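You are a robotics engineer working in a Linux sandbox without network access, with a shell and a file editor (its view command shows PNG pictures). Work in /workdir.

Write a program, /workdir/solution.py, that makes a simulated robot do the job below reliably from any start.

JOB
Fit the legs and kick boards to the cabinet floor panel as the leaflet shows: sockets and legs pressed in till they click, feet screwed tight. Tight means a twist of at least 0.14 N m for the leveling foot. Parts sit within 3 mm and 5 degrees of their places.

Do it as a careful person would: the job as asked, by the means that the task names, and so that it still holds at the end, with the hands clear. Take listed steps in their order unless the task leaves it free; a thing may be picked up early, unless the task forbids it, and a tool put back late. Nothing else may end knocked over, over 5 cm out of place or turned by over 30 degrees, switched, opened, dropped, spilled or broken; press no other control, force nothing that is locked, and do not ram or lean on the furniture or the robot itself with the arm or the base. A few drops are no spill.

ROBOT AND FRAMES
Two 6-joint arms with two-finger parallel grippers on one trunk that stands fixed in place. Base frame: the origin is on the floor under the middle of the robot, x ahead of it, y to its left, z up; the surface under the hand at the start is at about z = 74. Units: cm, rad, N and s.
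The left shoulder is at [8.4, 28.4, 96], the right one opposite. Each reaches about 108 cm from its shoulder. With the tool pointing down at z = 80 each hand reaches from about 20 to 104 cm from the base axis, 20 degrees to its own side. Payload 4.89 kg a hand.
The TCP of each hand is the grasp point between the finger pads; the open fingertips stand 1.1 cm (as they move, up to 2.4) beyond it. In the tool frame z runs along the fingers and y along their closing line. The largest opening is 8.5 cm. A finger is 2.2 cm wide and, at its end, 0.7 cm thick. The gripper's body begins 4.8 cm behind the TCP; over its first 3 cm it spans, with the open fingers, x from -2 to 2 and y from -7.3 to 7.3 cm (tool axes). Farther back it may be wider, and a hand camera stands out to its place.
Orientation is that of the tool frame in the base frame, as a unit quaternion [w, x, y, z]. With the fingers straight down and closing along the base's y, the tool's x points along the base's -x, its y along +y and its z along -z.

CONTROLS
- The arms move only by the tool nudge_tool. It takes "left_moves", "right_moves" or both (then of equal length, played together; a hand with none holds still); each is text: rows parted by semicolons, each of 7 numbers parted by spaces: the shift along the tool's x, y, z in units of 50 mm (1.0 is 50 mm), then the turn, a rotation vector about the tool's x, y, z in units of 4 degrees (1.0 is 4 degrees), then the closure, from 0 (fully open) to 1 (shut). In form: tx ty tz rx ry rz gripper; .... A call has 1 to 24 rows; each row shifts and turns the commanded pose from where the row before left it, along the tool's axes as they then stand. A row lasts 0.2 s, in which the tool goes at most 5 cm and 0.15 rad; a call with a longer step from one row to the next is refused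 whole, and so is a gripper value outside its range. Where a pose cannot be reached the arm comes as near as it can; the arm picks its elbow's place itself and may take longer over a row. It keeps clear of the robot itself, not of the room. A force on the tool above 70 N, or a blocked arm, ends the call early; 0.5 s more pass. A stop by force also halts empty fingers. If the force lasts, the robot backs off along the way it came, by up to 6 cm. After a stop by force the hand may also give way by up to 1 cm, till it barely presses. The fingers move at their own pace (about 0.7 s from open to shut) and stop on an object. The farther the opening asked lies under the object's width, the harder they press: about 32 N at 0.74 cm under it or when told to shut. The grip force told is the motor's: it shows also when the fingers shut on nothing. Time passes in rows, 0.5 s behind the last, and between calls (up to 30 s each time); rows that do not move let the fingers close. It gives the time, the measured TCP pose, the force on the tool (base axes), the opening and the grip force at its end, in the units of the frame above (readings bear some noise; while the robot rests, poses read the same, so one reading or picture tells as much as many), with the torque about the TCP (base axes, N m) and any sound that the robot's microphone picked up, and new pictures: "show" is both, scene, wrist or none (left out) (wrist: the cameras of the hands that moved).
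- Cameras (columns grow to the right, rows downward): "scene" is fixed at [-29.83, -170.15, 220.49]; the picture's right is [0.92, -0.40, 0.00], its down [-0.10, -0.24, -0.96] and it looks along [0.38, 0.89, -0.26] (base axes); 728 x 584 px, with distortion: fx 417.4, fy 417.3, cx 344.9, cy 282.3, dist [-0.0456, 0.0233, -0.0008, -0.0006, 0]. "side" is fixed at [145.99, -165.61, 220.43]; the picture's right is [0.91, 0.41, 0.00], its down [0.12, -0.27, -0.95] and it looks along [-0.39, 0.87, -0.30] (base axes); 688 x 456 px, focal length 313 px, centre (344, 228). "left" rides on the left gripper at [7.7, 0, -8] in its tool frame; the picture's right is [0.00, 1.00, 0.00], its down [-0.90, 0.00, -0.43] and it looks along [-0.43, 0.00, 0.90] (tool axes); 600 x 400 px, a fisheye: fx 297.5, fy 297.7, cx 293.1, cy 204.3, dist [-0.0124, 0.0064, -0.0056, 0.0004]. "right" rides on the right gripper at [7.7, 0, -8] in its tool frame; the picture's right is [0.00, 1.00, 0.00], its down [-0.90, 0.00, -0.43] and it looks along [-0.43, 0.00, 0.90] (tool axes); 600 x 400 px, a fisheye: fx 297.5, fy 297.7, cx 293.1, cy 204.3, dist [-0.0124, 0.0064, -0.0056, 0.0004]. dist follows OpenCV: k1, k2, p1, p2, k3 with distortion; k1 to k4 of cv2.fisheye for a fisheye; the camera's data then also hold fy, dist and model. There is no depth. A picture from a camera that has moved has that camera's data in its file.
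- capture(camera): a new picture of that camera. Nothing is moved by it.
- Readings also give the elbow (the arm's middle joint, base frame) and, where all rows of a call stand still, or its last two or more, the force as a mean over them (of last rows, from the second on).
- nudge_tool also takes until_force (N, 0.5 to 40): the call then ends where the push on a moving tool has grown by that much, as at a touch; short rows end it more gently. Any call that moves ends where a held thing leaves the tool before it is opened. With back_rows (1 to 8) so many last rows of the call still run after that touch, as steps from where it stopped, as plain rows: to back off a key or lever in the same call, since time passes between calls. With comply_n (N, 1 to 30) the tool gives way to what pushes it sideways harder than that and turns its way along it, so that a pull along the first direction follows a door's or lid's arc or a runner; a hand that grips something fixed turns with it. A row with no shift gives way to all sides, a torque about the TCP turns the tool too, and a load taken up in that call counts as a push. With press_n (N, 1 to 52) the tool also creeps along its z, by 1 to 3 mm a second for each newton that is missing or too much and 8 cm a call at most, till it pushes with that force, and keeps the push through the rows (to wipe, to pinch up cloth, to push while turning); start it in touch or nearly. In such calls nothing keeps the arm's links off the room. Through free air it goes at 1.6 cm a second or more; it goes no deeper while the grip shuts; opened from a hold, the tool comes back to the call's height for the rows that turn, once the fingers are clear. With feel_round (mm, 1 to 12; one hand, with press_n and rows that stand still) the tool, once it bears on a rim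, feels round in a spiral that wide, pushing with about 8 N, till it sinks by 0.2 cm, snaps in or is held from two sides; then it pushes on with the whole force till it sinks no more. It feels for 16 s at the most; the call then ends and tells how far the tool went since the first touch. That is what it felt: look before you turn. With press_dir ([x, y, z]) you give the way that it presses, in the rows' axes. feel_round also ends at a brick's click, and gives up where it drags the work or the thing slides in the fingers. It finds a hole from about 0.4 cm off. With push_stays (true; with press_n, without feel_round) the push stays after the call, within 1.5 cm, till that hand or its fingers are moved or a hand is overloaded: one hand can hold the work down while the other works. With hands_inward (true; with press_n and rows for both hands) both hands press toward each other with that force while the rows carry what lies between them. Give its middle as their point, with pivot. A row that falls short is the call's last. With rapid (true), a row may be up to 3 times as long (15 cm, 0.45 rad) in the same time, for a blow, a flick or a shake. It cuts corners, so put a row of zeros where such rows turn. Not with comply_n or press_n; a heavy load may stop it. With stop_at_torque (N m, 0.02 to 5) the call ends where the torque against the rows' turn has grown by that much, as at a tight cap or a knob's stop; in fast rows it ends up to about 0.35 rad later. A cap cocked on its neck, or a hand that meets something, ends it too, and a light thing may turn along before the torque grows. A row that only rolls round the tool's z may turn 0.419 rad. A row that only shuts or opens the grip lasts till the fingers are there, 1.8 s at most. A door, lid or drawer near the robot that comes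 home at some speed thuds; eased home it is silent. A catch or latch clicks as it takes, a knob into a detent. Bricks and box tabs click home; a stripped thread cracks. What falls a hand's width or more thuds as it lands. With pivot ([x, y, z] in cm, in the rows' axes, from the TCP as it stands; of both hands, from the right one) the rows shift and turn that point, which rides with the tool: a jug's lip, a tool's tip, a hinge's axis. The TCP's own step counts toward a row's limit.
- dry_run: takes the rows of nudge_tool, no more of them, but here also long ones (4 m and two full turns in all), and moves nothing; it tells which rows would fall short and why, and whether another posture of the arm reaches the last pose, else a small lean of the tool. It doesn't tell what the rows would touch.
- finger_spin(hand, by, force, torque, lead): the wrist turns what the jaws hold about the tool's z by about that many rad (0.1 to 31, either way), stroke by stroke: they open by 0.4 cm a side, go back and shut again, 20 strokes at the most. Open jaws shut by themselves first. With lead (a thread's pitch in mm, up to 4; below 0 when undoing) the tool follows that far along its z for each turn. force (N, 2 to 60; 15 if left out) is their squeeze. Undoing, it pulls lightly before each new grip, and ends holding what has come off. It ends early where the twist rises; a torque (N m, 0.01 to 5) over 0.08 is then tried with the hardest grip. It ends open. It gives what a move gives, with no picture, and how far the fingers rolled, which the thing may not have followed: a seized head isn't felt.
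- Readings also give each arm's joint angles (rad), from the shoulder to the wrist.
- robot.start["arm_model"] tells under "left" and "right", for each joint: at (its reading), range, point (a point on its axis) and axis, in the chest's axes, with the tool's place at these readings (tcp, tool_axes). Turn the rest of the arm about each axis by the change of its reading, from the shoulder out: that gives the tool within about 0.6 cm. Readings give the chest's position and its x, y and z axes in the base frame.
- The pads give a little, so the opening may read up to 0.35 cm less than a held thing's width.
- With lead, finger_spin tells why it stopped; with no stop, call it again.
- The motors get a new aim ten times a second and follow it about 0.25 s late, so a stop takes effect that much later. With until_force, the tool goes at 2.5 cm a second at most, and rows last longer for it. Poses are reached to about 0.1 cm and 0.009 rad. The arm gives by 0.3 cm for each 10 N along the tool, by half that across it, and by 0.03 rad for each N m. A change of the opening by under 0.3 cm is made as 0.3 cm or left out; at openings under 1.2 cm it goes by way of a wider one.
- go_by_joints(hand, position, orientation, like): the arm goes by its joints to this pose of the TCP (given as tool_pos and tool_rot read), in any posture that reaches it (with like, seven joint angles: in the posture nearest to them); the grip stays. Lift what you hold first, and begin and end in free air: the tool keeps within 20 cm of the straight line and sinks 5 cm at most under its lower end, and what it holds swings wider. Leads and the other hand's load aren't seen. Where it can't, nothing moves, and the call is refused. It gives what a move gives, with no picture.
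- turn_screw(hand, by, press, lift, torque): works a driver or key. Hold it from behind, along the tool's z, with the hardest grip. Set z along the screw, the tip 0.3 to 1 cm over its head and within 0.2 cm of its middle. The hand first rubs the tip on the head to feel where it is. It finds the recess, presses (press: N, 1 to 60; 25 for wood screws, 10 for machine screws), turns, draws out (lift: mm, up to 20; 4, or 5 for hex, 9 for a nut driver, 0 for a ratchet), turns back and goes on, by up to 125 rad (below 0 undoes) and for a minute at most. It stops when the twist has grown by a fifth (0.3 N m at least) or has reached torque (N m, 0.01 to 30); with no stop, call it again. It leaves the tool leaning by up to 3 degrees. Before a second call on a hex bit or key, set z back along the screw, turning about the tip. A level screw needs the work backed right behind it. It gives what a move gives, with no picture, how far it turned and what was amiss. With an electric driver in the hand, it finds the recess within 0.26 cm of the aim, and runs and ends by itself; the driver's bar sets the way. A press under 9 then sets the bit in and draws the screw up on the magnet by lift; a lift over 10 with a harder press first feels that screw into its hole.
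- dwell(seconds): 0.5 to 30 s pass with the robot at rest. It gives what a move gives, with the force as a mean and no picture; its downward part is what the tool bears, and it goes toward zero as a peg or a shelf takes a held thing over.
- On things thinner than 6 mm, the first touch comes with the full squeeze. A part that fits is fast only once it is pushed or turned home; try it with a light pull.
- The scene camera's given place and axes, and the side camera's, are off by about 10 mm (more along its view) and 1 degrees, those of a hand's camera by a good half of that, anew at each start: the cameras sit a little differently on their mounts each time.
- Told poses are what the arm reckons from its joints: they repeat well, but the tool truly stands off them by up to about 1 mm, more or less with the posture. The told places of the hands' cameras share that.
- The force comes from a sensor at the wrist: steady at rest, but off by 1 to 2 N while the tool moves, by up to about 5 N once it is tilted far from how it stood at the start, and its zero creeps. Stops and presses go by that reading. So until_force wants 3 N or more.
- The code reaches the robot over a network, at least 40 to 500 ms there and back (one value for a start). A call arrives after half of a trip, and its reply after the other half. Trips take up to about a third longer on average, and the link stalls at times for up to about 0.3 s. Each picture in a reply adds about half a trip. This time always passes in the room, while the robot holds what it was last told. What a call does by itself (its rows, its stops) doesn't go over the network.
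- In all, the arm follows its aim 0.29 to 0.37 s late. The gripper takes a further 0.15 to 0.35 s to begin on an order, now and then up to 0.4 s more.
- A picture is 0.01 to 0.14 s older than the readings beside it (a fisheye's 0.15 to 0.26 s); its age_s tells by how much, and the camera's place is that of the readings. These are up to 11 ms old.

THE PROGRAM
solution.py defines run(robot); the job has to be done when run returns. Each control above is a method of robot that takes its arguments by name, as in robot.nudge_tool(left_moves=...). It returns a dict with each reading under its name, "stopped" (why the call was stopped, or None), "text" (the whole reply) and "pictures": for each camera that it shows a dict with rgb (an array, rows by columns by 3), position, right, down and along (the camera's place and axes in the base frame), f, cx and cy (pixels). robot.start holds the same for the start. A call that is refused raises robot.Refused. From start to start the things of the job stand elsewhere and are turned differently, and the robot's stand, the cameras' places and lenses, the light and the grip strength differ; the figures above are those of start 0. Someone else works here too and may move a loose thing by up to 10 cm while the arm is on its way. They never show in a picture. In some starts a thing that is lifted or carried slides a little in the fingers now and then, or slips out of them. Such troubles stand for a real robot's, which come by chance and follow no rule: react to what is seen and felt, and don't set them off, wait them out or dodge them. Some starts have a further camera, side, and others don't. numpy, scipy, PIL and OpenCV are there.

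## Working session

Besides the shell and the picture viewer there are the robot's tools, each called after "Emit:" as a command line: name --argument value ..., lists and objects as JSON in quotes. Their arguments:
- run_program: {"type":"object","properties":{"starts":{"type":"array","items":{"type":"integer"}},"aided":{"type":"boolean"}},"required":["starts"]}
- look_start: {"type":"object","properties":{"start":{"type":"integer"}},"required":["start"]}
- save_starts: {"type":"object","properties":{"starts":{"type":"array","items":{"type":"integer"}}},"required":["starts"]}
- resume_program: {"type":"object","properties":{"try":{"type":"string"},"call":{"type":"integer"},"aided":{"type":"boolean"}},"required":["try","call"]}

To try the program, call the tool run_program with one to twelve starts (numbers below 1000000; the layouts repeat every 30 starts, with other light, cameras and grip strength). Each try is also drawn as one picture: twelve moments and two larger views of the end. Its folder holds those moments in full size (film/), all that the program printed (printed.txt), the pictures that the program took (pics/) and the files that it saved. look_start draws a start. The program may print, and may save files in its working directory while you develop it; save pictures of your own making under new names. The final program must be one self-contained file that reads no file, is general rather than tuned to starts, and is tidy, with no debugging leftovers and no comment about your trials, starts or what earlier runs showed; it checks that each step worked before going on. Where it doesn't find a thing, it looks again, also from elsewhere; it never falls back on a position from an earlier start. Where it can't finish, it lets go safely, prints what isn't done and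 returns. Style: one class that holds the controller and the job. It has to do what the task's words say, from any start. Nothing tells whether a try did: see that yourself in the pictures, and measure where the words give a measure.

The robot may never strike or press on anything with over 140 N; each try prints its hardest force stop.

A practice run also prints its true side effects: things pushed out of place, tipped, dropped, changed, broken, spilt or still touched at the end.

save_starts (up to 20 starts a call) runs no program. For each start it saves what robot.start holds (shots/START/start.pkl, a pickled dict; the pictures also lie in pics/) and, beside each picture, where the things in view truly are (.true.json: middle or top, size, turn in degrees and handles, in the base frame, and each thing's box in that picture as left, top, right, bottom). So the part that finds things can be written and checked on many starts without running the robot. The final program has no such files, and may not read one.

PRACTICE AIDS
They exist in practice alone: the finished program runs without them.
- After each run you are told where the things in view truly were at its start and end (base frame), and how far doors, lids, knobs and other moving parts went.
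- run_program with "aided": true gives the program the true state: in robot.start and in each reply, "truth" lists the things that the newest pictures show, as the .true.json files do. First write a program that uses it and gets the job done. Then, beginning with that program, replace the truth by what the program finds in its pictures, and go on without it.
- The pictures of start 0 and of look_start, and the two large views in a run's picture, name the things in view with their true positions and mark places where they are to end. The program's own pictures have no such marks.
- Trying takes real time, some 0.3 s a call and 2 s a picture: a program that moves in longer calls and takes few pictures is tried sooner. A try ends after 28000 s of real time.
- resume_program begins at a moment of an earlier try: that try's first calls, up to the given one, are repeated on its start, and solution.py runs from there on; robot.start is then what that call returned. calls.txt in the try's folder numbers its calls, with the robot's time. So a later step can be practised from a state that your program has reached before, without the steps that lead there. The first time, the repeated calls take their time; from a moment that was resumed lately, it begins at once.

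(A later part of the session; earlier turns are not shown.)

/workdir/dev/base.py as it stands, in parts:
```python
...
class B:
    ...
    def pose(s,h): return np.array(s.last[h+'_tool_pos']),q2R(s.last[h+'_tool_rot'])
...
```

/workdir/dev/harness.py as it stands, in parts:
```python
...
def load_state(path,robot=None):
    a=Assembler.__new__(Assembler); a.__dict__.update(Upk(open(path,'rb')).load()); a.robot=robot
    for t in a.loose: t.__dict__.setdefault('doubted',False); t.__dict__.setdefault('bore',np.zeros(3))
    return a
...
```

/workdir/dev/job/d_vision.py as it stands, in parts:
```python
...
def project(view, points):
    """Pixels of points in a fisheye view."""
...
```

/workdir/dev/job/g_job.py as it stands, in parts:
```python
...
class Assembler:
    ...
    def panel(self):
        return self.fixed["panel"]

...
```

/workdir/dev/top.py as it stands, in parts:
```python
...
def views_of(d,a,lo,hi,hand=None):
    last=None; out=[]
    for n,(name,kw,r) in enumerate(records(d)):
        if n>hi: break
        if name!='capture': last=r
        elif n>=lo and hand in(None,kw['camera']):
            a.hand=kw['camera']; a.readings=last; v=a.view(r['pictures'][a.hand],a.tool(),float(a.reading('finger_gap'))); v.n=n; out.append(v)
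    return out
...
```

```bash
cd /workdir; cat dev/job/f_plan.py; cat dev/build.py dev/harness.py dev/hooks.py
```

```text
# --------------------------------------------------------------------------------- grasps

CAMERA, CAMERA_AIM = np.array([7.7, 0, -8]), unit(np.array([-0.22, 0, 0.975]))
LEANS = [sign * float(angle) for angle in (10, 20, 30, 40, 50, 60, 70, 90, 110, 135) for sign in (1, -1)] + [0.0]
ARM_RADIUS, STAND_OFF, LIFT = 6.5, 7.0, 4.0
NO_LOAD = np.zeros((0, 4))


def ball_room(solids, centres, radii):
    """The least distance (up to 3 cm) of each row of balls from the solids."""
    room = np.full(centres.shape[:-1], 3.0)
    radii = np.broadcast_to(radii, room.shape)
    low, high = (bound(centres.reshape(-1, 3), 0) for bound in (np.min, np.max))
    for solid in solids:
        middle, extent = solid.pose[:3, 3], np.abs(solid.pose[:3, :3]) @ solid.half + 3
        if (np.abs(np.clip(middle, low, high) - middle) < extent + ARM_RADIUS).all():
            near = np.logical_and.reduce([np.abs(centres[..., i] - middle[i]) < radii + extent[i] for i in range(3)])
            room[near] = np.minimum(room[near], clearance([solid], centres[near]) - radii[near])
    return room.min(-1)


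def make_grips(shape, contacts, depths, makeshift=((), (), ())):
    """Tool poses in a shape's axes that grip it, at all leans about the closing line.

    A contact is a pose between the pads (y along the closing line), the width there, and the
    cost of fitting the part from that grip. A depth is how far the fingertips reach past it.
    The makeshift contacts, depths and leans only get a part out of a tight place, or turn it over.
    """
    holds = [(*contact, depth, 0.8 * (max(depths) - depth), tilt)
             for contact, depth, tilt in product(contacts, depths, LEANS)]
    holds += [(*contact, np.inf, depth, 10 - 6 * depth, sign * tilt)
              for contact, depth, tilt, sign in product(*makeshift, (1.0, -1.0))]
    grips = []
    for contact, width, unhandy, depth, shallow, tilt in holds:
        pose = contact @ turn(Y, tilt) @ DOWN @ shift(0, 0, depth - fingertip(width))
        balls = hand_balls(width + 0.5)
        centres = place(pose @ shift(0, 0, -np.array([0, 1.5, 3])), balls[:, :3])
        if ball_room(shape.solids, centres, balls[:, 3] + 0.5 * (balls[:, 3] > 1)).min() > 0.1:
            camera_aside = np.hypot(*(place(pose, CAMERA[None])[0] - contact[:3, 3])[:2])
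            grips.append((pose, width, shallow, unhandy + 3 * np.exp(-(camera_aside / 4) ** 2)))
    return Record(**dict(zip(("poses", "widths", "shallow", "unhandy"), map(np.array, zip(*grips)))))


def both_ways(contacts):
    return [(pose @ turn(Z, flip), *rest) for pose, *rest in contacts for flip in (0.0, 180.0)]


def board_grips(board):
    middle = board.rings[:, 0].mean()
    edge = [(shift(middle, 0, 2.2) @ turn(Z, flip) @ shift(-aside, 0, 0), 1.2, unhandy)
            for flip in (0.0, 180.0) for aside, unhandy in ((2, 0), (0, 0.5))]
    rings = both_ways([(frame(ring + 0.45 * Z) @ turn(Z, 90.0), 4.1, np.inf) for ring in board.rings])
    return make_grips(board, edge + rings, (1.2,))


ACROSS, FROM_BELOW = (70, 90, 110), (90, 110, 125, 140, 155)
SOCKET.grips = make_grips(SOCKET, [(shift(0, 0, 1.1), 4.1, 0)], (0.6, 0.9, 1.2),
                          ([(shift(0, 0, -0.55), 5.4)], (0.8, 0.4), FROM_BELOW))
FOOT.grips = make_grips(FOOT, [(shift(0, 0, 1.1), 4.82, 0)], (0.3, 0.6, 0.9),
                        ([(shift(0, 0, -1.2), 1.6)], (0.6, 0.3), FROM_BELOW))
LEG.grips = make_grips(
    LEG, [(shift(0, 0, 2.4), 3.16, 0), (shift(0, 0, 0.5), 3.16, 0.3)], (0.7, 1.1, 1.8),
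    ([(shift(0, 0, z) @ turn(Z, roll), 3.16) for z in (0, -3.3, 3.3) for roll in (0.0, 7.5)],
     (0.7, 0.3, -0.1, -0.4), ACROSS))
FRONT_BOARD.grips, SIDE_BOARD.grips = board_grips(FRONT_BOARD), board_grips(SIDE_BOARD)
CONNECTOR.grips = make_grips(
    CONNECTOR, both_ways(
        [(shift(0, 0.6, 2.6), 3.1, 0), (shift(0.8, 0.6, 2.6), 3.1, 1),
         (shift(0.6, 0, 2.6) @ turn(Z, 90.0), 3.1, 0), (shift(0.6, 0.8, 2.6) @ turn(Z, 90.0), 3.1, 1),
         (shift(0.6, 0.6, 2.6) @ turn(Z, 45.0), 4.38, 4)]), (0.5, 1.0),
    (both_ways([(shift(0.6, 0.6, z) @ turn(Z, roll + askew), max(width, 3.55) if askew else width)
                for z, askew in ((0, 0), (3.3, 0), (1.5, 14), (1.5, -14))
                for roll, width in ((0.0, 3.1), (90.0, 3.1), (45.0, 4.3))]), (0.7, 0.0), ACROSS))


def load_balls(held):
    """Small balls, in the tool's axes, on the edges of what the hand holds."""
    points = place(held.pose, held.shape.points[thinned(held.shape.points, 1.2)])
    return np.c_[points, np.full(len(points), 0.2)]


def nearest_twin(shape, goal, pose):
    """The pose that is the same as the goal for this shape, and takes the least turning."""
    if shape.round:
        axis = np.cross(pose[:3, 2], goal[:3, 2])
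        angle = np.degrees(np.arctan2(np.linalg.norm(axis), pose[:3, 2] @ goal[:3, 2]))
        return frame(goal[:3, 3], (turn(unit(axis), angle) @ pose)[:3, :3])
    return min(goal @ shape.twins, key=lambda twin: apart(twin, pose)[1])


# ------------------------------------------------------------------------------- planning

GIVE = np.array([0.015, 0.015, 0.03])
VIEW_TURNS = (turn(turn(Z, np.arange(0, 360, 15.0))[:, None, :3, 1], np.arange(0, 55, 9.0))[:, :, None]
              @ LEG.twins @ DOWN).reshape(-1, 4, 4)


def pressing(tool, force):
    """The pose to command so that the springy arm bears straight down with this force at tool."""
    return moved(tool, tool[..., :3, :3] @ (GIVE * tool[2, :3]) * -force)


def leeway(hand, tools, gap, scene, load=NO_LOAD):
    """For each tool pose: the room to the ground, the room to other things, and the joints' slack."""
    arm, balls = solve_arm(hand, tools), np.r_[hand_balls(gap), load]
    centres = np.concatenate([place(tools, balls[:, :3]), arm.balls], -2)
    radii = np.r_[balls[:, 3] + 0.4 * (balls[:, 3] > 1), np.full(arm.balls.shape[-2], ARM_RADIUS)]
    return np.stack([ball_room(scene.ground, centres, radii), ball_room(scene.things, centres, radii),
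                     arm.slack], -1)


def posture_costs(hand, tools):
    """A cost for leaning the tool; infinite where it is out of reach."""
    tilt = lean(-tools[..., :3, 2])
    return np.where((solve_arm(hand, tools).slack > 0.05) & (tilt < 72), (tilt / 32) ** 2, np.inf)


def handling_costs(hand, tools, width, opening, rise, scene):
    """A cost for taking or leaving a thing at each tool pose, where it rises or sinks so far."""
    costs = posture_costs(hand, tools)
    good = np.isfinite(costs)
    if good.any():
        empty = tools[good, None] @ shift(0, 0, -np.array([0, 1.5, 3.5, STAND_OFF]))
        laden = raised(tools[good, None], np.array([0, 1.5, rise / 2, rise]))
        ground_room, room, slack = np.minimum(leeway(hand, empty, opening, scene).min(1),
                                              leeway(hand, laden, width, scene).min(1)).T
        narrow = 6 * np.maximum(0.9 - room, 0) ** 2 + 25 * np.maximum(0.3 - slack, 0) ** 2
        costs[good] += np.where((ground_room > 0.08) & (room > 0.15) & (slack > 0.05), narrow, np.inf)
    for snag in scene.snags:
        costs += 4 * (np.linalg.norm((tools - snag) * (4, 4, 4, 1), axis=(1, 2)) < 3)
    return costs


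def roll_costs(hand, before, after):
    """A small cost for the wrist's roll between each pair of tool poses."""
    rolls = [solve_arm(hand, tools).angles[:, 3] for tools in (before, after)]
    return 0.08 * np.abs(rolls[0][:, None] - rolls[1])


def least_costs(hand, shape, poses):
    """For each pose of a shape and each of its grips, the least cost of the arm's posture."""
    tools = shape.twins[:, None] @ shape.grips.poses
    return np.reshape([posture_costs(hand, pose @ tools).min(0) for pose in poses], (-1, tools.shape[1]))


def plan_transfer(hand, now, thing, target, scene, margin, limit):
    """The cheapest grip, with the tool poses for taking a thing and leaving it at one of the
    target's poses; None if all cost more than the limit."""
    shape, grips, best = thing.shape, thing.shape.grips, None
    grip_costs = grips.shallow + (grips.unhandy if target.final else 0)
    bounds = (grip_costs + least_costs(hand, shape, thing.pose[None])[0]
              + (least_costs(hand, shape, target.poses) + target.costs[:, None]).min(0, initial=np.inf))
    goals = (target.poses[:, None] @ shape.twins).reshape(-1, 4, 4)
    for index in np.argsort(bounds):
        if bounds[index] > limit - 0.2:
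            break
        picks, puts = thing.pose @ shape.twins @ grips.poses[index], goals @ grips.poses[index]
        sizes = grips.widths[index], grips.widths[index] + margin
        pick_costs = handling_costs(hand, picks, *sizes, LIFT, scene) + roll_costs(hand, now[None], picks)[0]
        if pick_costs.min() + grip_costs[index] < limit:
            put_costs = handling_costs(hand, puts, *sizes, target.rise, scene)
            if shape is FOOT and target.final:
                put_costs += 12 / max(np.isfinite(put_costs).sum(), 0.5)
            costs = (grip_costs[index] + pick_costs[:, None] + roll_costs(hand, picks, puts)
                     + put_costs + np.repeat(target.costs, len(shape.twins)))
            pick, put = np.unravel_index(costs.argmin(), costs.shape)
            if costs[pick, put] < limit:
                limit = costs[pick, put]
                best = Record(hand=hand, thing=thing, cost=limit, pick=picks[pick], final=target.final,
                              goal=puts[put] @ inverse(picks[pick]) @ thing.pose, width=sizes[0], opening=sizes[1])
    return best


def resting_places(shape, fixtures, scene):
    """Poses in which a shape can be put down on the panel or the rack, clear of other things."""
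    spots = {"panel": list(product((0, 5), (0, -4, 4))), "rack": list(product((0, -9, 9), (4, 9)))}
    poses = []
    for fixture, rest in product(fixtures, shape.rests[:shape.steady]):
        half = fixture.shape.solids[0].half
        yaws = np.zeros(1) if shape.round and rest[2, 2] > 0.99 else np.arange(0, 360, 45.0)
        for x, y in spots.get(fixture.shape.name, ()):
            placed = shift(x, y, half[2]) @ turn(Z, yaws) @ rest
            points = place(placed, shape.body[:120])
            supported = ((np.abs(points[..., :2]) < half[:2]).all(-1) | (points[..., 2] > half[2] + 2)).all(-1)
            free = ball_room(scene.things, place(fixture.pose, points), 0) > 1.2
            poses += list(fixture.pose @ placed[supported & free])
    return np.array(poses).reshape(-1, 4, 4)


def plan_drag(hand, thing, scene, fixtures):
    """A pose with the shut fingertips on a thing, and a level shift that brings it into the open; or None."""
    solids, middle = scene.ground + scene.things, thing.pose[:3, 3]
    column = middle + np.mgrid[-1:1.1:0.5, -1:1.1:0.5, -2:5:0.1].reshape(3, -1).T
    top = column[clearance(solids_of([thing]), column) < 0.05, 2].max()
    tools = shift(*middle[:2], top) @ VIEW_TURNS[::5] @ shift(0, 0, -fingertip(0))
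    costs = handling_costs(hand, tools, 0, 0, LIFT, scene)
    tools = tools[np.argsort(costs)[:min(60, np.isfinite(costs).sum())]]
    compass = turn(Z, heading(thing.pose[:3, 2]) + np.arange(0, 360, 7.5))[:, :3, 0]
    offsets = np.concatenate([length * compass for length in (3, 5, 8, 12, 16, 21)])
    ends = middle + offsets
    floor = ground(fixtures, middle[None])[0]
    spots = (ends * (1, 1, 0) + (floor + 0.7) * Z)[:, None]
    hemmed_in = hidden(solids, spots + np.r_[4.5 * compass, 9 * compass + 6 * Z], spots).mean(-1)
    rolling = np.abs(np.cross(offsets, thing.pose[:3, 2])[:, 2]) * (thing.shape is LEG)
    costs = (10 * hemmed_in + 0.06 * np.linalg.norm(offsets, axis=1) + 0.5 * rolling
             + 0.2 * np.maximum(np.abs(ends[:, 0] - 76) - 12, 0))
    points = place(thing.pose, thing.shape.points[:150])
    least = min(clearance(solids, points).min(), 0) - 0.2
    for index in np.argsort(costs) if len(tools) else ():
        way = offsets[index] * np.linspace(0, 1, 12)[1:, None, None]
        if (ends[index, 0] > 58 and ground(fixtures, ends[index, None])[0] == floor
                and clearance(solids, points + way).min() > least):
            free = (leeway(hand, moved(tools, way), 0, scene) > [0.1, 0.2, 0.05]).all((0, 2))
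            if free.any():
                return tools[free.argmax()], offsets[index]
    return None


def sweep(hand, start, end):
    """Poses along a straight line, with the wrist's angles changing evenly."""
    angles = solve_arm(hand, np.array([start, end])).angles

    def poses(count):
        share = np.linspace(0, 1, count + 1)[:, None]
        return frame(start[:3, 3] + share * (end - start)[:3, 3],
                     wrist_rotation(hand, angles[0] + share * (angles[1] - angles[0])))

    probe = poses(8)
    length, degrees = 8 * np.max([apart(*pair) for pair in zip(probe, probe[1:])], 0)
    return poses(int(np.ceil(max(length / 4, degrees / 7.6, 1))))[1:]


def plan_route(hand, start, end, gap, scene, load):
    """Three stretches (up, across, down) that lead from start to end clear of everything, or None."""
    wanted = np.array([1.0, 1.3, 0.0])
    at_ends = np.minimum(leeway(hand, np.array([start, end]), gap, scene, load) - [0.15, 0.15, 0.02], wanted)
    axis = PAN_AXIS[:2] * [1, SIDE[hand]]
    for rise, radius in sorted(product((0, 2.5, 5, 8, 12, 17, 24), (120, 92, 84, 76, 66)),
                               key=lambda pair: pair[0] + max(100 - pair[1], 0) / 2):
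        corners = []
        for pose in (start, end):
            out = pose[:2, 3] - axis
            height = max(pose[2, 3], min(start[2, 3], end[2, 3]) + rise)
            corners.append(frame([*(axis + out * min(1, radius / np.linalg.norm(out))), height], pose[:3, :3]))
        stretches = between(start, corners[0], 2), sweep(hand, *corners), between(corners[1], end, 2)
        if all((leeway(hand, poses, gap, scene, load) >= least).all()
               for poses, least in zip(stretches, (at_ends[0], np.r_[wanted[:2], at_ends[:, 2].min()], at_ends[1]))):
            return stretches
    return None


def plan_view(hand, target, distance, azimuth, slant, lowest, gap, scene, load):
    """The tool pose, no lower than lowest, that best shows a point from about that direction."""
    wish = turn(Z, float(azimuth))
    back = -VIEW_TURNS[:, :3, :3] @ CAMERA_AIM
    tools = moved(VIEW_TURNS, target + distance * back - VIEW_TURNS[:, :3, :3] @ CAMERA)
    tools = moved(tools, back * (np.maximum(lowest - tools[:, 2, 3], 0) / back[:, 2])[:, None])
    off = np.degrees(np.arccos(np.clip(back @ (wish @ turn(Y, float(slant)))[:3, 2], -1, 1)))
    costs = ((off / 10) ** 2 + 3 * (1 - tools[:, :3, 0] @ wish[:3, 0]) + posture_costs(hand, tools) / 2
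             + 20 * hidden(scene.things, target + 3 * back, target + distance * back))
    for batch in np.array_split(np.argsort(costs)[:np.isfinite(costs).sum()], 30):
        if len(batch):
            free = (leeway(hand, tools[batch], gap, scene, load) > [2, 2, 0.12]).all(-1)
            if free.any():
                return tools[batch][free][0]
    return None
import sys,glob,shutil,os,time
if sys.argv[1:2]==['dev']:
    d='/workdir/dev/snap/'+time.strftime('%d%H%M%S'); shutil.copytree('/workdir/dev/job',d)
    open('/workdir/solution.py','w').write(f"import os, sys\nos.environ['JOBDIR']={d!r}\nos.environ.update({dict(zip(('RESUME','PRE'),sys.argv[2:]))!r})\nsys.path.insert(0,'/workdir/dev')\nfrom harness import dev_run as run\n")
else:
    open('/workdir/solution.py','w').write(''.join(open(f).read() for f in sorted(glob.glob('/workdir/dev/job/[a-z]_*.py'))))
"""dev harness: runs the job pieces with logging. Everything is recorded for offline replay."""
import os
os.environ['OMP_NUM_THREADS']='1'; os.environ['OPENBLAS_NUM_THREADS']='1'
import glob, pickle, sys, time, traceback, gzip
_src=os.environ.get('JOBDIR','/workdir/dev/job')
for _f in sorted(glob.glob(_src+'/[a-z]_*.py')): exec(compile(open(_f).read(),os.path.basename(_f),'exec'))
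cv2.setNumThreads(1)
np.set_printoptions(precision=2,suppress=True,linewidth=200)
SHAPES={k.name:k for k in (PANEL,TRAY,RACK,LEAFLET,SOCKET,LEG,FOOT,FRONT_BOARD,SIDE_BOARD,CONNECTOR)}
class Proxy:
    def __init__(s,robot): s.r=robot; s.start=robot.start; s.Refused=robot.Refused; s.n=0; s.f=open('calls.pkl','wb'); s.truth={}; pickle.dump(('start',{},{k:v for k,v in robot.start.items() if k!='pictures'}),s.f)
    def __getattr__(s,name):
        def call(**kw):
            r=getattr(s.r,name)(**kw); s.n+=1; pickle.dump((name,kw,r),s.f); s.f.flush()
            if r.get('truth'): s.seen=r['truth']
            return r
        return call
class Replay:
    class Refused(Exception): pass
    def __init__(s,d):
        s.f=open(d+'/calls.pkl','rb'); s.start=pickle.load(s.f)[2]; s.n=0; s.seen=[]
    def __getattr__(s,name):
        def call(**kw):
            try: n,k,r=pickle.load(s.f)
            except EOFError: raise SystemExit('end of record')
            s.n+=1
            if n!=name: raise SystemExit(f'diverged at {s.n}: {name} vs {n}')
            if r.get('truth'): s.seen=r['truth']
            return r
        return call
def pstr(p): return f'{p[:3,3]} tilt {lean(p[:3,2]):.1f} az {heading(p[:3,2] if lean(p[:3,2])>8 else p[:3,0]):.1f}'
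class Pk(pickle.Pickler):
    def persistent_id(s,o): return o.name if type(o) is Record and getattr(o,'name',None) in SHAPES and o is SHAPES[o.name] else None
class Upk(pickle.Unpickler):
    def persistent_load(s,n): return SHAPES[n]
def load_state(path,robot=None):
    a=Assembler.__new__(Assembler); a.__dict__.update(Upk(open(path,'rb')).load()); a.robot=robot
    for t in a.loose: t.__dict__.setdefault('doubted',False); t.__dict__.setdefault('bore',np.zeros(3))
    return a
exec(open('/workdir/dev/hooks.py').read())
# logging subclass
LOG=open('log.txt','w',buffering=1) if os.path.basename(os.getcwd()).count('_start') else sys.stdout
def log(a,*w): print(f'[{a.robot.n:4d} {a.readings["clock"]:6.1f} {time.process_time():5.0f}]',*w,file=LOG)
def overlay(view,items,name,others=()):
    if LOG is sys.stdout: return
    im=cv2.resize((255*(view.shot[0]['rgb']/255.)**.7).astype('uint8'),None,fx=1.5,fy=1.5,interpolation=cv2.INTER_CUBIC)
    for k,(shape,pose) in enumerate(items):
        p=outline(view,shape,pose,others)[0]
        for u in (project(view,p)+.5)*1.5-.5: cv2.circle(im,(int(u[0]*16),int(u[1]*16)),14,[(255,0,0),(0,255,0),(0,255,255),(255,0,255)][k%4],-1,cv2.LINE_AA,4)
    os.makedirs('ov',exist_ok=True); cv2.imwrite(f'ov/{name}.jpg',im[::-1,::-1,::-1])
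_agreement=agreement; _outline_fit=outline_fit; SCORES=[]
def outline_fit(*a,**k):
    r=_outline_fit(*a,**k); SCORES.append(r); return r
def agreement(*a,**k):
    r=_agreement(*a,**k); SCORES[-1]=r; return r
def near_truth(a,shape,pose):
    key={'panel':'panel','front board':'front','side board':'side','connector':'connector','leg':'cabinet leg','socket':'socket','foot':'foot'}.get(shape.name)
    T=[t for t in a.robot.__dict__.get('seen',[]) if key and key in t['name']]
    if not T: return ''
    c=place(pose,np.array([{'front board':[0,2.62,0],'side board':[0,2.62,0],'connector':[.6,.6,0]}.get(shape.name,[0,0,0.])]))[0]
    t=min(T,key=lambda t:np.linalg.norm(c-t['centre'])); return f"| truth d {c-t['centre']} yaw {t['yaw']} tilt {t['tilt']}"
class Dev(Assembler):
    verbose=0
    def state(s,tag=''): log(s,tag,s.hand[0],'p',s.tool()[:3,3],'F',s.reading('contact_force'),'T',s.reading('wrist_torque'),'gap',s.reading('finger_gap'),(s.readings['stopped'] or '').replace('the force on the tool changed by as much as was asked','force').replace('the commanded pose now lies on the row','')[8:70])
    def follow(s,poses,settle=2,**stops):
        before=s.sounds
        try: r=super().follow(poses,settle,**stops)
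        except RuntimeError: s.state('  LOST'); raise
        if s.sounds!=before: log(s,'  sound',s.sounds[len(before):])
        if (getattr(s,'verbose',0) or not r) and not getattr(s,'quiet',0): s.state('  row'+(' STOP' if not r else '')+f' err {np.array(apart(s.tool(),poses[-1]))}')
        return r
    def look(s): s.lastview=super().look(); return s.lastview
    def find_panel(s): super().find_panel(); log(s,'panel',pstr(s.panel.pose),round(s.panel.score,2),near_truth(s,PANEL,s.panel.pose))
    def calibrate_camera(s):
        r=super().calibrate_camera(); c=s.cameras[s.hand]; d=difference(np.eye(4),c.correction); log(s,'cal',s.hand,len(r),d[:3],np.degrees(d[3:]),c.wood,pstr(s.panel.pose)); return r
    def survey(s,*a,**k):
        super().survey(*a,**k); log(s,'survey',s.hand,' '.join(f'{n}:{t.score:.2f}' for n,t in s.fixed.items()))
        for t in s.loose:
            if (t.shape.name in('socket','foot'))==(s.hand=='left'): log(s,'     ',t.shape.name,pstr(t.pose),round(t.score,2),f'bore {np.linalg.norm(t.bore):.2f}'*(t.shape is LEG))
    def inspect(s,t):
        p=t.pose; r=super().inspect(t); log(s,'inspect',r,t.shape.name,pstr(t.pose),round(t.score,2),f'bore {np.linalg.norm(t.bore):.2f}','moved',np.array(apart(p,t.pose)),near_truth(s,t.shape,t.pose)); overlay(s.lastview,[(t.shape,t.pose)],f'{s.robot.n:04d}_inspect'); return r
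    def drag(s,things): log(s,'drag',things[0].shape.name); s.verbose=1; return super().drag(things)
    def choose(s,spot):
        t=time.process_time(); p=super().choose(spot)
        if p:
            g=inverse(p.thing.pose)@p.pick
            log(s,'plan',p.hand,p.thing.shape.name,pstr(p.thing.pose),f'cost {p.cost:.1f} final {p.final} open {p.opening:.1f} lean {lean(-p.pick[:3,2]):.0f}->{lean(-(p.goal@g)[:3,2]):.0f} cam {place(g,CAMERA[None])[0]} tcp {g[:3,3]} goal {p.goal[:3,3]} ({time.process_time()-t:.1f}s)')
        return p
    def take(s,plan):
        p=plan.thing.pose; n=len(SCORES); s.lastview=None
        try: r=super().take(plan); return r
        finally:
            if s.lastview: log(s,'take',pstr(plan.thing.pose),'moved',np.array(apart(p,plan.thing.pose)),'score',np.array(SCORES[n:]),'gap',s.reading('finger_gap'),s.reading('grasp_force'),'F',s.reading('contact_force'),near_truth(s,plan.thing.shape,plan.thing.pose)); overlay(s.lastview,[(plan.thing.shape,plan.thing.pose)],f'{s.robot.n:04d}_take')
    def sight_held(s,view):
        p=s.held.pose; n=len(SCORES)
        if LOG is not sys.stdout: Pk(open('held.pkl','ab')).dump((s.robot.n,s.held,view.shot,s.cameras[s.hand],s.robot.__dict__.get('seen',[])))
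        try: return super().sight_held(view)
        finally: d=difference(p,s.held.pose); log(s,'  held d',d[:3],np.degrees(d[3:]),'score',np.array(SCORES[n:]),near_truth(s,s.held.shape,s.tool()@s.held.pose))
    def sight_panel(s,views,wide=False):
        p=s.panel.pose; r=super().sight_panel(views,wide); d=difference(p,s.panel.pose); log(s,'  panel d',d[:3],np.degrees(d[3:]),f'score {SCORES[-1]:.2f}',near_truth(s,PANEL,s.panel.pose))
        if views: overlay(views[-1],[(s.assembly(),s.panel.pose)]+([(s.held.shape,s.tool()@s.held.pose)] if s.held else []),f'{s.robot.n:04d}_aim')
        return r
    def sight_part(s,spot,views):
        n=len(SCORES); r=super().sight_part(spot,views); log(s,'  part',spot.shape.name,r,round(max(SCORES[n:]),2),pstr(inverse(spot.pose)@spot.part) if r else ''); return r
    def boards_offset(s,*a): r=super().boards_offset(*a); log(s,'  boards offset',r); return r
    def enter(s,spot,goal):
        s.verbose=0; r=super().enter(spot,goal); log(s,'enter',r,f'{s.height_above(goal)-spot.entry:.2f}','lined',s.lined); return r
    def secure(s,spot,seat): s.seat=seat; r=super().secure(spot,seat); log(s,'secure',r); return r
    def aim_by_sight(s,*a): s.verbose=0; return super().aim_by_sight(*a)
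    def screw_in(s,*a): r=super().screw_in(*a); log(s,'screwed',r); return r
    def tighten(s,spot,axis,zero):
        s.verbose=0; tw=[s.twist(axis)-zero]; f=s.follow
        def g(*a,**k): r=f(*a,**k); tw.append(s.twist(axis)-zero); return r
        s.follow=g
        try: r=super().tighten(spot,axis,zero)
        finally: del s.follow
        log(s,'  tighten',r,np.array(tw)); return r
    def stroke(s,spot,axis,near):
        s.verbose=0; r=super().stroke(spot,axis,near); s.state(f'  stroke {near} sank {r:.2f}'); return r
    def find_parts(s,*a):
        n=len(s.loose); super().find_parts(*a)
        if s.surveyed:
            for t in s.loose[n:]: log(s,'   found',t.shape.name,pstr(t.pose),round(t.score,2))
    def find_missing(s,*a):
        super().find_missing(*a); log(s,'missing',{k.name:s.missing(k) for k in (SOCKET,LEG,FOOT,FRONT_BOARD,SIDE_BOARD,CONNECTOR) if s.missing(k)})
    def push_home(s,*a): r=super().push_home(*a); log(s,'  pushed',r); return r
    def let_go(s):
        if s.held and s.held.entered: log(s,f'  release at {s.height_above(s.seat):.2f}')
        s.verbose=0; super().let_go()
    def save(s,name):
        if LOG is not sys.stdout: Pk(open(f'st_{s.robot.n:04d}_{name}.pkl','wb')).dump({k:v for k,v in s.__dict__.items() if k not in('robot','lastview')})
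    def fit(s,spot):
        log(s,'=====',spot.shape.name,spot.pose[:2,3]); s.verbose=0; s.save(spot.shape.name.replace(' ',''))
        super().fit(spot)
    def work(s,n):
        if n>=int(os.environ.get('MAXT',6)): raise KeyboardInterrupt('too many troubles')
        try: super().work(n)
        except (RuntimeError,s.robot.Refused) as e: log(s,'TROUBLE',e); s.verbose=0; raise
    def line_up(s,goal):
        v=s.verbose; s.verbose=0; r=super().line_up(goal); s.verbose=v
        d=difference(goal,s.tool()@s.held.pose); s.lined=f'{d[:3]} {np.degrees(d[3:])}'
        return r
    def sink(s,depth,force,step=.1):
        v=s.verbose; s.verbose=0; s.quiet=1; r=super().sink(depth,force,step); s.verbose=v; s.quiet=0
        s.state(f'  sink {depth:.2f} {force} '+('free' if r else 'stop')); return r
def dev_run(robot):
    a=Dev(Proxy(robot))
    if os.environ.get('RESUME'):
        b=load_state(os.environ['RESUME']); a.__dict__.update({k:v for k,v in b.__dict__.items() if k not in('robot','readings')})
        for sp in a.spots: sp.tries=0
        exec(os.environ.get('PRE',''))
    try: a.do_job(); log(a,'DONE',[s.done for s in a.spots].count(True))
    except BaseException: log(a,traceback.format_exc()); print(traceback.format_exc()[-600:])
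```

```bash
cd /workdir
cat dev/top.py dev/t32.py dev/t35.py dev/t34.py; ls runs/019_start53 runs/019_start53/ov | head -120 | tr '\n' ' '
```

```text
import sys; sys.path.insert(0,'/workdir/dev')
from harness import *
def topview(a,box=(52,112,-66,16),k=8,extra=()):
    xs=np.arange(box[1],box[0],-1/k); ys=np.arange(box[3],box[2],-1/k)
    P=np.stack(np.meshgrid(xs,ys,indexing='ij'),-1)
    H=np.full(P.shape[:2],74.)
    for s in a.solids():
        ext=np.abs(s.pose[:3,:3])@s.half; c=s.pose[:3,3]
        m=(np.abs(P-c[:2])<ext[:2]).all(-1)
        if not m.any(): continue
        zs=np.arange(c[2]-ext[2],min(c[2]+ext[2],90)+.01,.1)
        for z in zs:
            ins=clearance([s],np.c_[P[m],np.full(m.sum(),z)])<0.03
            h=H[m]; h[ins]=np.maximum(h[ins],z); H[m]=h
    im=cv2.applyColorMap(np.clip((H-74)/11*255,0,255).astype('uint8'),cv2.COLORMAP_TURBO)
    for p,r in extra: cv2.circle(im,(int((box[3]-p[1])*k),int((box[1]-p[0])*k)),int(r*k),(255,255,255),1)
    return im
def records(d):
    f=open(d+'/calls.pkl','rb')
    while True:
        try: yield pickle.load(f)
        except EOFError: return
def views_of(d,a,lo,hi,hand=None):
    last=None; out=[]
    for n,(name,kw,r) in enumerate(records(d)):
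        if n>hi: break
        if name!='capture': last=r
        elif n>=lo and hand in(None,kw['camera']):
            a.hand=kw['camera']; a.readings=last; v=a.view(r['pictures'][a.hand],a.tool(),float(a.reading('finger_gap'))); v.n=n; out.append(v)
    return out
if __name__=='__main__':
    L=[topview(load_state(f)) for f in sys.argv[1:]]
    while len(L)%2: L.append(L[0]*0)
    cv2.imwrite('/workdir/view/a.png',np.vstack([np.hstack(L[i:i+2]) for i in range(0,len(L),2)]))
from top import *
import re
for d in sorted(glob.glob(sys.argv[1])):
    S=sorted(glob.glob(d+'/st_*connector.pkl'))
    if not S: continue
    n0=int(S[-1].split('st_')[-1][:4]); out=[]
    for n,(name,kw,r) in enumerate(records(d)):
        if n>n0 and r.get('truth'):
            T={t['name']:t for t in r['truth']}
            c=[t for k,t in T.items() if 'connector' in k]; p=[t for k,t in T.items() if 'panel' in k]
            if c and p and abs(c[0]['centre'][2]-79.9)<.3:
                e=((c[0]['yaw']-p[0]['yaw'])+45)%90-45
                if not out or out[-1][1]!=e: out.append((n,e))
    P=[l.split(']')[0].split()[-3].strip('[')+':'+l.split('az')[-1].strip() for l in open(d+'/log.txt') if 'part connector' in l]
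    print(d[-11:],out,P)
from top import *
def samples(pat):
    out=[]
    for d in sorted(glob.glob(pat)):
        if not os.path.exists(d+'/held.pkl'): continue
        f=open(d+'/held.pkl','rb'); last=None
        while True:
            try: n,held,shot,cam,seen=Upk(f).load()
            except EOFError: break
            first=last is None or not np.allclose(last.origin,held.origin); last=held
            out.append(Record(d=d,n=n,held=held,shot=shot,cam=cam,seen=seen,first=first))
    return out
KEY={'front board':'front','side board':'side','connector':'connector','leg':'cabinet leg','socket':'socket','foot':'foot'}
def truth(s,pose):
    T=[t for t in s.seen if KEY[s.held.shape.name] in t['name']]
    return min(T,key=lambda t:np.linalg.norm(pose[:3,3]-t['centre']))
if __name__=='__main__':
  for s in samples('../runs/019_*'):
    h=s.held
    if h.shape is not LEG or not s.first: continue
    tool=s.shot[1]; P=tool@h.pose
    if lean(P[:3,2])>10: continue
    v=make_view(*s.shot,s.cam.correction,s.cam.wood); t=truth(s,P)
    o=[]
    for sp in([.3,.08,.3,1,4,.6],[.12,.08,.12,1,1.5,.6]):
        q=hunt(LEG,P,[v],sp,axes=tool[:3,:3]); d=difference(P,q); o.append(f'{d[:3]@tool[:3,:3]} {np.degrees(d[3:]@tool[:3,:3])[1]:5.1f} {outline_fit(LEG,q,[v]):.2f}')
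    print(s.d[-2:],s.n,f'lean {lean(-tool[:3,2]):.0f} src {lean(h.origin[:3,2]):.0f} true tilt',t['tilt'],'true d',(t['centre']-P[:3,3])@tool[:3,:3],'|',' | '.join(o))
from top import *
import re
for d in sys.argv[1:]:
    E={}; shape=None
    for l in open(d+'/log.txt'):
        m=re.match(r'\[ *(\d+) ',l)
        if not m: continue
        if '=====' in l: shape=l.split('=====')[1].strip(); first=int(m[1])
        if ' enter ' in l and 'leg' in shape: E.setdefault((first,shape),[]).append((int(m[1]),'True' in l))
    E={k:v for k,v in E.items() if len(v)>2}; want={n-(not ok):(k,ok) for k,v in E.items() for n,ok in v}; seen=None
    for n,(name,kw,r) in enumerate(records(d)):
        if r.get('truth'): seen=r['truth']
        if n in want:
            L=max((t for t in seen if 'cabinet leg' in t['name']),key=lambda t:t['centre'][2]); S=min((t for t in seen if 'socket' in t['name']),key=lambda t:np.linalg.norm(np.subtract(t['centre'],L['centre'])))
            h=list(kw)[0].split('_')[0]
            print(d[-7:],want[n],np.subtract(L['centre'],S['centre']),L['tilt'],'tool',r[h+'_tool_pos'],'F',r[h+'_contact_force'],'T',r[h+'_wrist_torque'])
runs/019_start53: calls.pkl calls.txt film film.png held.pkl log.txt ov pics printed.txt solution.py st_0036_socket.pkl st_0056_socket.pkl st_0071_socket.pkl st_0089_socket.pkl st_0107_leg.pkl st_0127_leg.pkl st_0146_leg.pkl st_0165_leg.pkl st_0187_frontboard.pkl st_0208_sideboard.pkl st_0227_connector.pkl st_0269_foot.pkl st_0340_foot.pkl st_0429_foot.pkl st_0498_foot.pkl  runs/019_start53/ov: 0042_take.jpg 0047_aim.jpg 0061_take.jpg 0064_aim.jpg 0077_take.jpg 0080_aim.jpg 0095_take.jpg 0098_aim.jpg 0112_take.jpg 0115_aim.jpg 0133_take.jpg 0136_aim.jpg 0151_take.jpg 0155_aim.jpg 0170_inspect.jpg 0176_take.jpg 0180_aim.jpg 0194_take.jpg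 0198_aim.jpg 0213_take.jpg 0217_aim.jpg 0235_inspect.jpg 0241_inspect.jpg 0241_take.jpg 0246_take.jpg 0250_aim.jpg 0262_aim.jpg 0274_take.jpg 0277_aim.jpg 0345_take.jpg 0348_aim.jpg 0435_take.jpg 0438_aim.jpg 0503_take.jpg 0506_aim.jpg 
```

```bash
cd /workdir/dev; python3 t32.py '../runs/01[5-9]_*'; awk '/===== connector/,/===== foot/' ../runs/019_start53/log.txt | cut -c1-220; grep -h -A14 '===== connector' ../runs/019_*/log.txt | grep -E 'plan.*True' | cut -c18-200
```

```text
015_start31 [(335, 1.0), (451, 0.0), (487, 1.0), (492, 0.0), (568, 1.0), (574, 0.0), (589, 1.0), (595, 0.0), (623, 1.0), (624, 0.0), (625, 1.0), (637, 0.0), (638, 1.0), (639, 0.0), (656, 1.0), (673, 0.0), (684, 1.0), (686, 0.0), (740, 1.0)] ['338:-0.2', '346:-0.0']
015_start39 [(285, 3.0), (310, 4.0), (343, 3.0), (362, 4.0), (414, 3.0), (431, 4.0), (446, 3.0), (643, 4.0), (658, 5.0), (659, 4.0), (673, 5.0)] ['288:0.5', '296:0.9']
015_start41 [(408, -6.0), (434, -5.0), (436, -6.0), (450, -5.0), (464, -6.0), (474, -5.0), (510, -6.0), (525, -5.0), (564, -4.0), (565, -5.0), (587, -4.0), (588, -5.0)] ['411:-0.5', '419:-0.2']
015_start43 [(272, -1.0), (316, 0.0), (416, -1.0), (465, 0.0), (469, -1.0), (476, 0.0), (487, -1.0), (496, 0.0), (498, -1.0), (499, 0.0), (501, -1.0), (504, 0.0), (515, -1.0), (531, 0.0)] ['275:-0.6', '283:-0.8']
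016_start33 [] []
016_start35 [(439, 0.0), (461, 1.0), (489, 0.0), (515, 1.0), (516, 0.0)] ['410:-0.3', '418:-0.3', '420:-0.4', '428:-0.6', '430:-0.3', '438:-0.2', '440:-0.5', '448:-0.5']
016_start37 [(293, 1.0), (321, 0.0), (326, 1.0), (379, 0.0), (413, 1.0), (467, 0.0), (487, 1.0), (488, 0.0), (494, 1.0), (538, 0.0)] ['296:-0.2', '304:0.1']
016_start45 [(298, 0.0), (323, 1.0), (337, 0.0), (354, 1.0), (355, 0.0), (359, 1.0), (361, 0.0), (365, 1.0), (367, 0.0), (437, -1.0), (441, 0.0), (442, -1.0), (446, 0.0), (447, -1.0), (451, 0.0), (452, -1.0), (456, 0.0), (457, -1.0), (463, 0.0), (484, 1.0), (519, 0.0), (521, 1.0), (570, 0.0), (578, 1.0)] ['301:0.4', '309:0.2']
016_start48 [(570, 1.0), (624, 0.0), (701, 1.0), (769, 0.0), (775, 1.0), (787, 0.0), (792, 1.0)] ['561:-0.1', '569:0.1', '571:-0.1', '579:0.0']
017_start32 [(429, -2.0), (453, -1.0), (527, -2.0)] ['432:-0.3', '439:0.1']
017_start34 [(330, 0.0), (409, -1.0), (415, 0.0), (462, -1.0), (464, 0.0)] ['333:-0.2', '340:-0.0']
017_start36 [(388, 4.0), (410, 5.0), (412, 4.0)] ['347:[ 347  847.4   113]   part connector False 0.13', '391:0.0', '398:0.6']
017_start38 [(328, -1.0), (442, 0.0), (470, -1.0), (541, 0.0)] ['331:0.2', '338:0.1']
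017_start63 [] []
017_start72 [(271, -15.0), (318, 4.0), (399, 3.0), (413, 4.0), (430, 3.0), (447, 4.0), (472, 3.0), (480, 4.0), (496, 3.0), (528, 4.0), (530, 3.0), (531, 4.0)] ['321:0.1', '328:0.8']
017_start86 [(317, 1.0), (364, 0.0), (365, 1.0), (372, 0.0), (401, 1.0), (405, 0.0), (416, 1.0), (486, 2.0), (487, 1.0), (493, 2.0), (499, 1.0), (500, 2.0), (501, 1.0), (507, 2.0), (508, 1.0)] ['320:-0.3', '327:-0.2']
018_start63 [(48, 4.0), (54, 3.0), (98, 4.0), (102, 3.0), (128, 4.0), (261, 3.0), (268, 4.0), (269, 3.0), (274, 4.0), (297, 3.0), (305, 4.0), (338, 3.0)] ['51:0.7', '58:0.7']
019_start40 [(291, 0.0), (315, 1.0), (317, 0.0), (387, 1.0), (410, 0.0), (470, 1.0), (479, 0.0), (530, 1.0)] ['294:0.0', '301:-0.0']
019_start44 [(299, -2.0), (322, -1.0), (324, -2.0), (336, -1.0), (468, 0.0), (484, -1.0), (489, 0.0), (490, -1.0)] ['302:-0.4', '309:-0.1']
019_start46 [(259, -1.0), (281, 0.0), (283, -1.0), (341, 0.0), (367, -1.0), (388, 0.0), (439, -1.0), (445, 0.0), (494, -1.0)] ['262:0.2', '269:0.2']
019_start47 [(264, 2.0), (328, 1.0), (356, 2.0), (369, 1.0), (393, 2.0)] ['267:0.0', '274:0.1']
019_start49 [(280, 2.0)] ['283:0.5', '290:0.1']
019_start50 [(253, 4.0), (368, 3.0), (372, 4.0), (440, 3.0), (445, 4.0), (475, 3.0), (482, 4.0)] ['256:0.8', '263:0.8']
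019_start53 [(259, 6.0), (370, 5.0), (371, 6.0), (375, 5.0), (406, 6.0), (444, 5.0), (450, 6.0), (451, 5.0)] ['262:0.7', '269:0.5']
019_start54 [(285, 0.0), (399, 1.0), (400, 0.0), (404, 1.0), (422, 0.0), (426, 1.0), (481, 0.0), (521, 1.0)] ['288:-0.1', '295:-0.2']
019_start55 [(301, -1.0), (327, -2.0), (332, -1.0), (333, -2.0), (353, -1.0), (390, -2.0), (401, -1.0), (520, -2.0), (521, -1.0), (527, -2.0), (528, -1.0), (629, 0.0)] ['304:-0.1', '311:-0.5']
019_start57 [(264, 2.0), (316, 1.0), (363, 0.0), (384, 1.0)] ['267:0.6', '274:0.1']
019_start59 [(322, -1.0), (428, 0.0), (429, -1.0)] ['325:-0.5', '332:-0.4']
[ 227  592.1    85] ===== connector [-12.3 -13.3]
[ 227  592.1    85] plan right connector [ 90.31 -32.95  79.29] tilt 0.1 az -5.0 cost 0.1 final True open 5.1 lean 0->0 cam [-7.7  0.6 11.9] tcp [-0.   0.6  3.9] goal [ 69.88 -20.91  83.97] (0.0s)
[ 235  615.5    96] inspect True connector [ 90.33 -32.96  79.31] tilt 0.0 az -4.1 0.46 bore 0.00 moved [0.02 0.84] | truth d [ 0.08 -0.    0.01] yaw -94.0 tilt 0
[ 235  615.5    96] plan right connector [ 90.33 -32.96  79.31] tilt 0.0 az -4.1 cost 0.2 final True open 5.1 lean 0->0 cam [ 0.6 -7.7 11.9] tcp [0.6 0.  3.9] goal [ 69.88 -20.91  83.97] (0.0s)
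[ 241  636.3   101] inspect True connector [ 90.35 -32.93  79.29] tilt 0.0 az -3.6 0.45 bore 0.00 moved [0.03 0.57] | truth d [ 0.09  0.03 -0.01] yaw -94.0 tilt 0
[ 241  636.3   101] take [ 90.35 -32.93  79.29] tilt 0.0 az -3.6 moved [0.03 0.57] score [0.41 0.45 0.45 0.45 0.45 0.46 0.45 0.44 0.41 0.44 0.29 0.26 0.29 0.23 0.2  0.1  0.17 0.17 0.45 0.45 0.45] gap 8.52 0.0 F [ 1.8 -0.
[ 241  636.3   101] plan right connector [ 90.35 -32.93  79.29] tilt 0.0 az -3.6 cost 0.2 final True open 5.1 lean 0->0 cam [-7.7  0.6 11.9] tcp [0.  0.6 3.9] goal [ 69.88 -20.91  83.97] (0.0s)
[ 246  652.6   101] take [ 90.35 -32.96  79.29] tilt 0.2 az -4.4 moved [0.03 0.83] score [0.47] gap 3.04 43.4 F [-0.4  0.5  0.3] | truth d [-0.   -0.01 -0.  ] yaw -94.0 tilt 0
[ 250  659.3   101]   held d [-0.02  0.03  0.03] [ 0.55 -0.08 -0.14] score [0.55 0.56] | truth d [ 0.05  0.01 -0.02] yaw -95.0 tilt 0
[ 250  659.3   102]   panel d [ 0.01 -0.03 -0.02] [ 0.01 -0.03  0.02] score 0.58 | truth d [-0.   -0.05  0.07] yaw -95.0 tilt 0
[ 250  659.3   102]   boards offset [-0.04  0.06 -0.  ]
[ 256  673.1   102]   sink 1.40 4 free r p [ 69.83 -20.29  90.88] F [ 0.3 -0.1  0.4] T [-0.01  0.03  0.02] gap 3.04 
[ 256  673.1   102] enter True -1.22 lined [-0.02  0.04  0.  ] [0.18 0.06 0.11]
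[ 257  676.3   102]   sink 2.34 5 free r p [ 69.83 -20.3   88.39] F [0.4 0.2 0.3] T [-0.03 -0.06 -0.01] gap 3.04 
[ 258  679.0   102]   sink 0.45 5 free r p [ 69.86 -20.3   87.76] F [-0.2  0.5  0. ] T [-0.1  -0.05  0.01] gap 3.04 
[ 258  679.0   102]   release at 3.82
[ 260  683.2   102] secure False
[ 262  685.5   102]   panel d [ 0.02  0.   -0.01] [-0.01 -0.04  0.03] score 0.55 | truth d [ 0.02 -0.04  0.06] yaw -95.0 tilt 0
[ 262  685.5   103]   part connector True 0.5 [ 0.06 -0.14  0.02] tilt 1.1 az 0.7
[ 265  695.2   103]   row STOP err [0.44 0.21] r p [ 69.43 -21.15  86.57] F [-1.   0.7  0.3] T [-0.12 -0.12  0.03] gap 0.0 in row 13 (right hand): force; 's line, as far along as the to
[ 266  697.5   103]   sink 0.43 14 stop r p [ 69.43 -21.14  86.57] F [-1.3  0.6  1.1] T [-0.08 -0.13  0.02] gap 0.0 in row 8 (right hand): force; 's line, as far along as the too
[ 267  699.4   103]   pushed True
[ 269  702.0   104]   part connector True 0.54 [ 0.05 -0.15  0.08] tilt 0.9 az 0.5
[ 269  702.0   104] ===== foot [ 8.5 -9.5]
4] plan right connector [ 68.01 -37.83  79.28] tilt 0.1 az 131.2 cost 0.3 final True open 5.1 lean 0->0 cam [ 0.6  7.7 11.9] tcp [0.6 0.  3.9] goal [ 67.88 -21.04  83.94] (0.0s)
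2] plan right connector [ 92.5  -28.57  79.3 ] tilt 0.1 az -48.7 cost 0.2 final True open 5.1 lean 0->0 cam [-7.7  0.6 11.9] tcp [-0.   0.6  3.9] goal [ 68.71 -21.45  83.98] (0.0s)
7] plan right connector [ 92.52 -28.64  79.37] tilt 0.4 az -48.8 cost 0.2 final True open 5.1 lean 0->0 cam [ 0.6 -7.7 11.9] tcp [ 0.6 -0.   3.9] goal [ 68.71 -21.45  83.98] (0.0s)
8] plan right connector [ 87.98 -30.03  79.3 ] tilt 0.1 az 4.3 cost 0.1 final True open 5.1 lean 0->0 cam [-7.7  0.6 11.9] tcp [0.  0.6 3.9] goal [ 66.5  -21.99  83.96] (0.0s)
3] plan right connector [ 87.98 -30.09  79.32] tilt 0.1 az 4.8 cost 0.2 final True open 5.1 lean 0->0 cam [-7.7  0.6 11.9] tcp [-0.   0.6  3.9] goal [ 66.5  -21.99  83.96] (0.0s)
9] plan right connector [ 90.56 -27.86  79.27] tilt 0.1 az -179.5 cost 0.4 final True open 5.1 lean 0->0 cam [ 0.6 -7.7 11.9] tcp [0.6 0.  3.9] goal [ 65.29 -22.42  83.96] (0.1s)
3] plan right connector [ 90.45 -27.87  79.32] tilt 0.1 az -178.9 cost 0.4 final True open 5.1 lean 0->0 cam [ 0.6  7.7 11.9] tcp [0.6 0.  3.9] goal [ 65.29 -22.42  83.96] (0.0s)
0] plan right connector [ 97.21 -32.06  74.95] tilt 90.0 az 0.4 cost 6.5 final True open 5.1 lean 30->60 cam [  5.     0.6  -13.92] tcp [ 1.92  0.6  -3.25] goal [ 66.45 -21.94  83.93]
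5] plan right connector [ 97.22 -32.05  74.94] tilt 90.0 az 0.6 cost 6.5 final True open 5.1 lean 30->60 cam [  5.     0.6  -13.92] tcp [ 1.92  0.6  -3.25] goal [ 66.45 -21.94  83.93]
1] plan right connector [ 90.87 -34.53  79.28] tilt 0.1 az 9.8 cost 0.1 final True open 5.1 lean 0->0 cam [-7.7  0.6 11.9] tcp [-0.   0.6  3.9] goal [ 67.66 -21.27  83.95] (0.0s)
6] plan right connector [ 90.87 -34.51  79.31] tilt 0.0 az 10.7 cost 0.2 final True open 5.1 lean 0->0 cam [-7.7  0.6 11.9] tcp [-0.   0.6  3.9] goal [ 67.66 -21.27  83.95] (0.0s)
5] plan right connector [ 90.31 -32.95  79.29] tilt 0.1 az -5.0 cost 0.1 final True open 5.1 lean 0->0 cam [-7.7  0.6 11.9] tcp [-0.   0.6  3.9] goal [ 69.88 -20.91  83.97] (0.0s)
6] plan right connector [ 90.33 -32.96  79.31] tilt 0.0 az -4.1 cost 0.2 final True open 5.1 lean 0->0 cam [ 0.6 -7.7 11.9] tcp [0.6 0.  3.9] goal [ 69.88 -20.91  83.97] (0.0s)
1] plan right connector [ 90.35 -32.93  79.29] tilt 0.0 az -3.6 cost 0.2 final True open 5.1 lean 0->0 cam [-7.7  0.6 11.9] tcp [0.  0.6 3.9] goal [ 69.88 -20.91  83.97] (0.0s)
7] plan right connector [ 90.13 -27.97  79.29] tilt 0.1 az 144.2 cost 0.4 final True open 5.1 lean 0->0 cam [ 0.6  7.7 11.9] tcp [ 0.6 -0.   3.9] goal [ 67.98 -22.08  83.96] (0.0s)
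2] plan right connector [ 90.18 -28.11  79.3 ] tilt 0.0 az 144.1 cost 0.3 final True open 5.1 lean 0->0 cam [ 0.6  7.7 11.9] tcp [0.6 0.  3.9] goal [ 67.98 -22.08  83.96] (0.0s)
4] plan right connector [ 73.6  -40.26  79.26] tilt 179.9 az 117.4 cost 0.4 final True open 5.1 lean 0->0 cam [  7.7   0.6 -11.9] tcp [ 0.   0.6 -3.9] goal [ 71.43 -27.05  83.94] (0.0
9] plan right connector [ 73.74 -40.18  79.39] tilt 1.6 az -179.3 cost 0.4 final True open 5.1 lean 2->0 cam [ 0.6  7.7 11.9] tcp [0.6 0.  3.9] goal [ 71.43 -27.05  83.94] (0.0s)
9] plan right connector [ 93.78 -27.29  79.29] tilt 0.0 az -126.0 cost 0.4 final True open 5.1 lean 10->10 cam [ 0.6  -9.2  10.42] tcp [ 0.6  -0.22  3.88] goal [ 71.62 -21.94  83.93] 
3] plan right connector [ 93.77 -27.36  79.43] tilt 0.5 az -126.1 cost 0.5 final True open 5.1 lean 1->0 cam [ 0.6 -7.7 11.9] tcp [0.6 0.  3.9] goal [ 71.62 -21.94  83.93] (0.1s)
2] plan right connector [ 91.07 -31.79  79.29] tilt 0.2 az -3.8 cost 0.1 final True open 5.1 lean 0->0 cam [-7.7  0.6 11.9] tcp [0.  0.6 3.9] goal [ 64.88 -21.68  83.9 ] (0.0s)
7] plan right connector [ 91.08 -31.9   79.29] tilt 0.1 az -2.3 cost 0.2 final True open 5.1 lean 0->0 cam [-7.7  0.6 11.9] tcp [0.  0.6 3.9] goal [ 64.88 -21.68  83.9 ] (0.0s)
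```

```bash
cd /workdir/dev; cat > t36.py <<'E'
from top import *
L=[]
for d in ['019_start53','019_start50','019_start40','015_start41','017_start36','019_start46']:
    d='../runs/'+d; f=sorted(glob.glob(d+'/st_*foot.pkl'))[0]; n=int(f.split('st_')[-1][:4]); a=load_state(f)
    v=views_of(d,a,n-1,n)[-1]; sp=a.steps[4][0]; g=a.panel.pose@sp.pose
    c=project(v,g[None,:3,3]+Z)[0].astype(int); im=(255*(v.shot[0]['rgb']/255.)**.7).astype('uint8')
    im=cv2.copyMakeBorder(im,70,70,70,70,0)[c[1]+10:c[1]+130,c[0]+15:c[0]+125]
    L.append(cv2.resize(im,None,fx=4,fy=4,interpolation=cv2.INTER_CUBIC)[::-1,::-1,::-1])
cv2.imwrite('../view/a.png',np.vstack([np.hstack(L[:3]),np.hstack(L[3:])]))
E
python3 t36.py && echo ok
```

```text
ok
```

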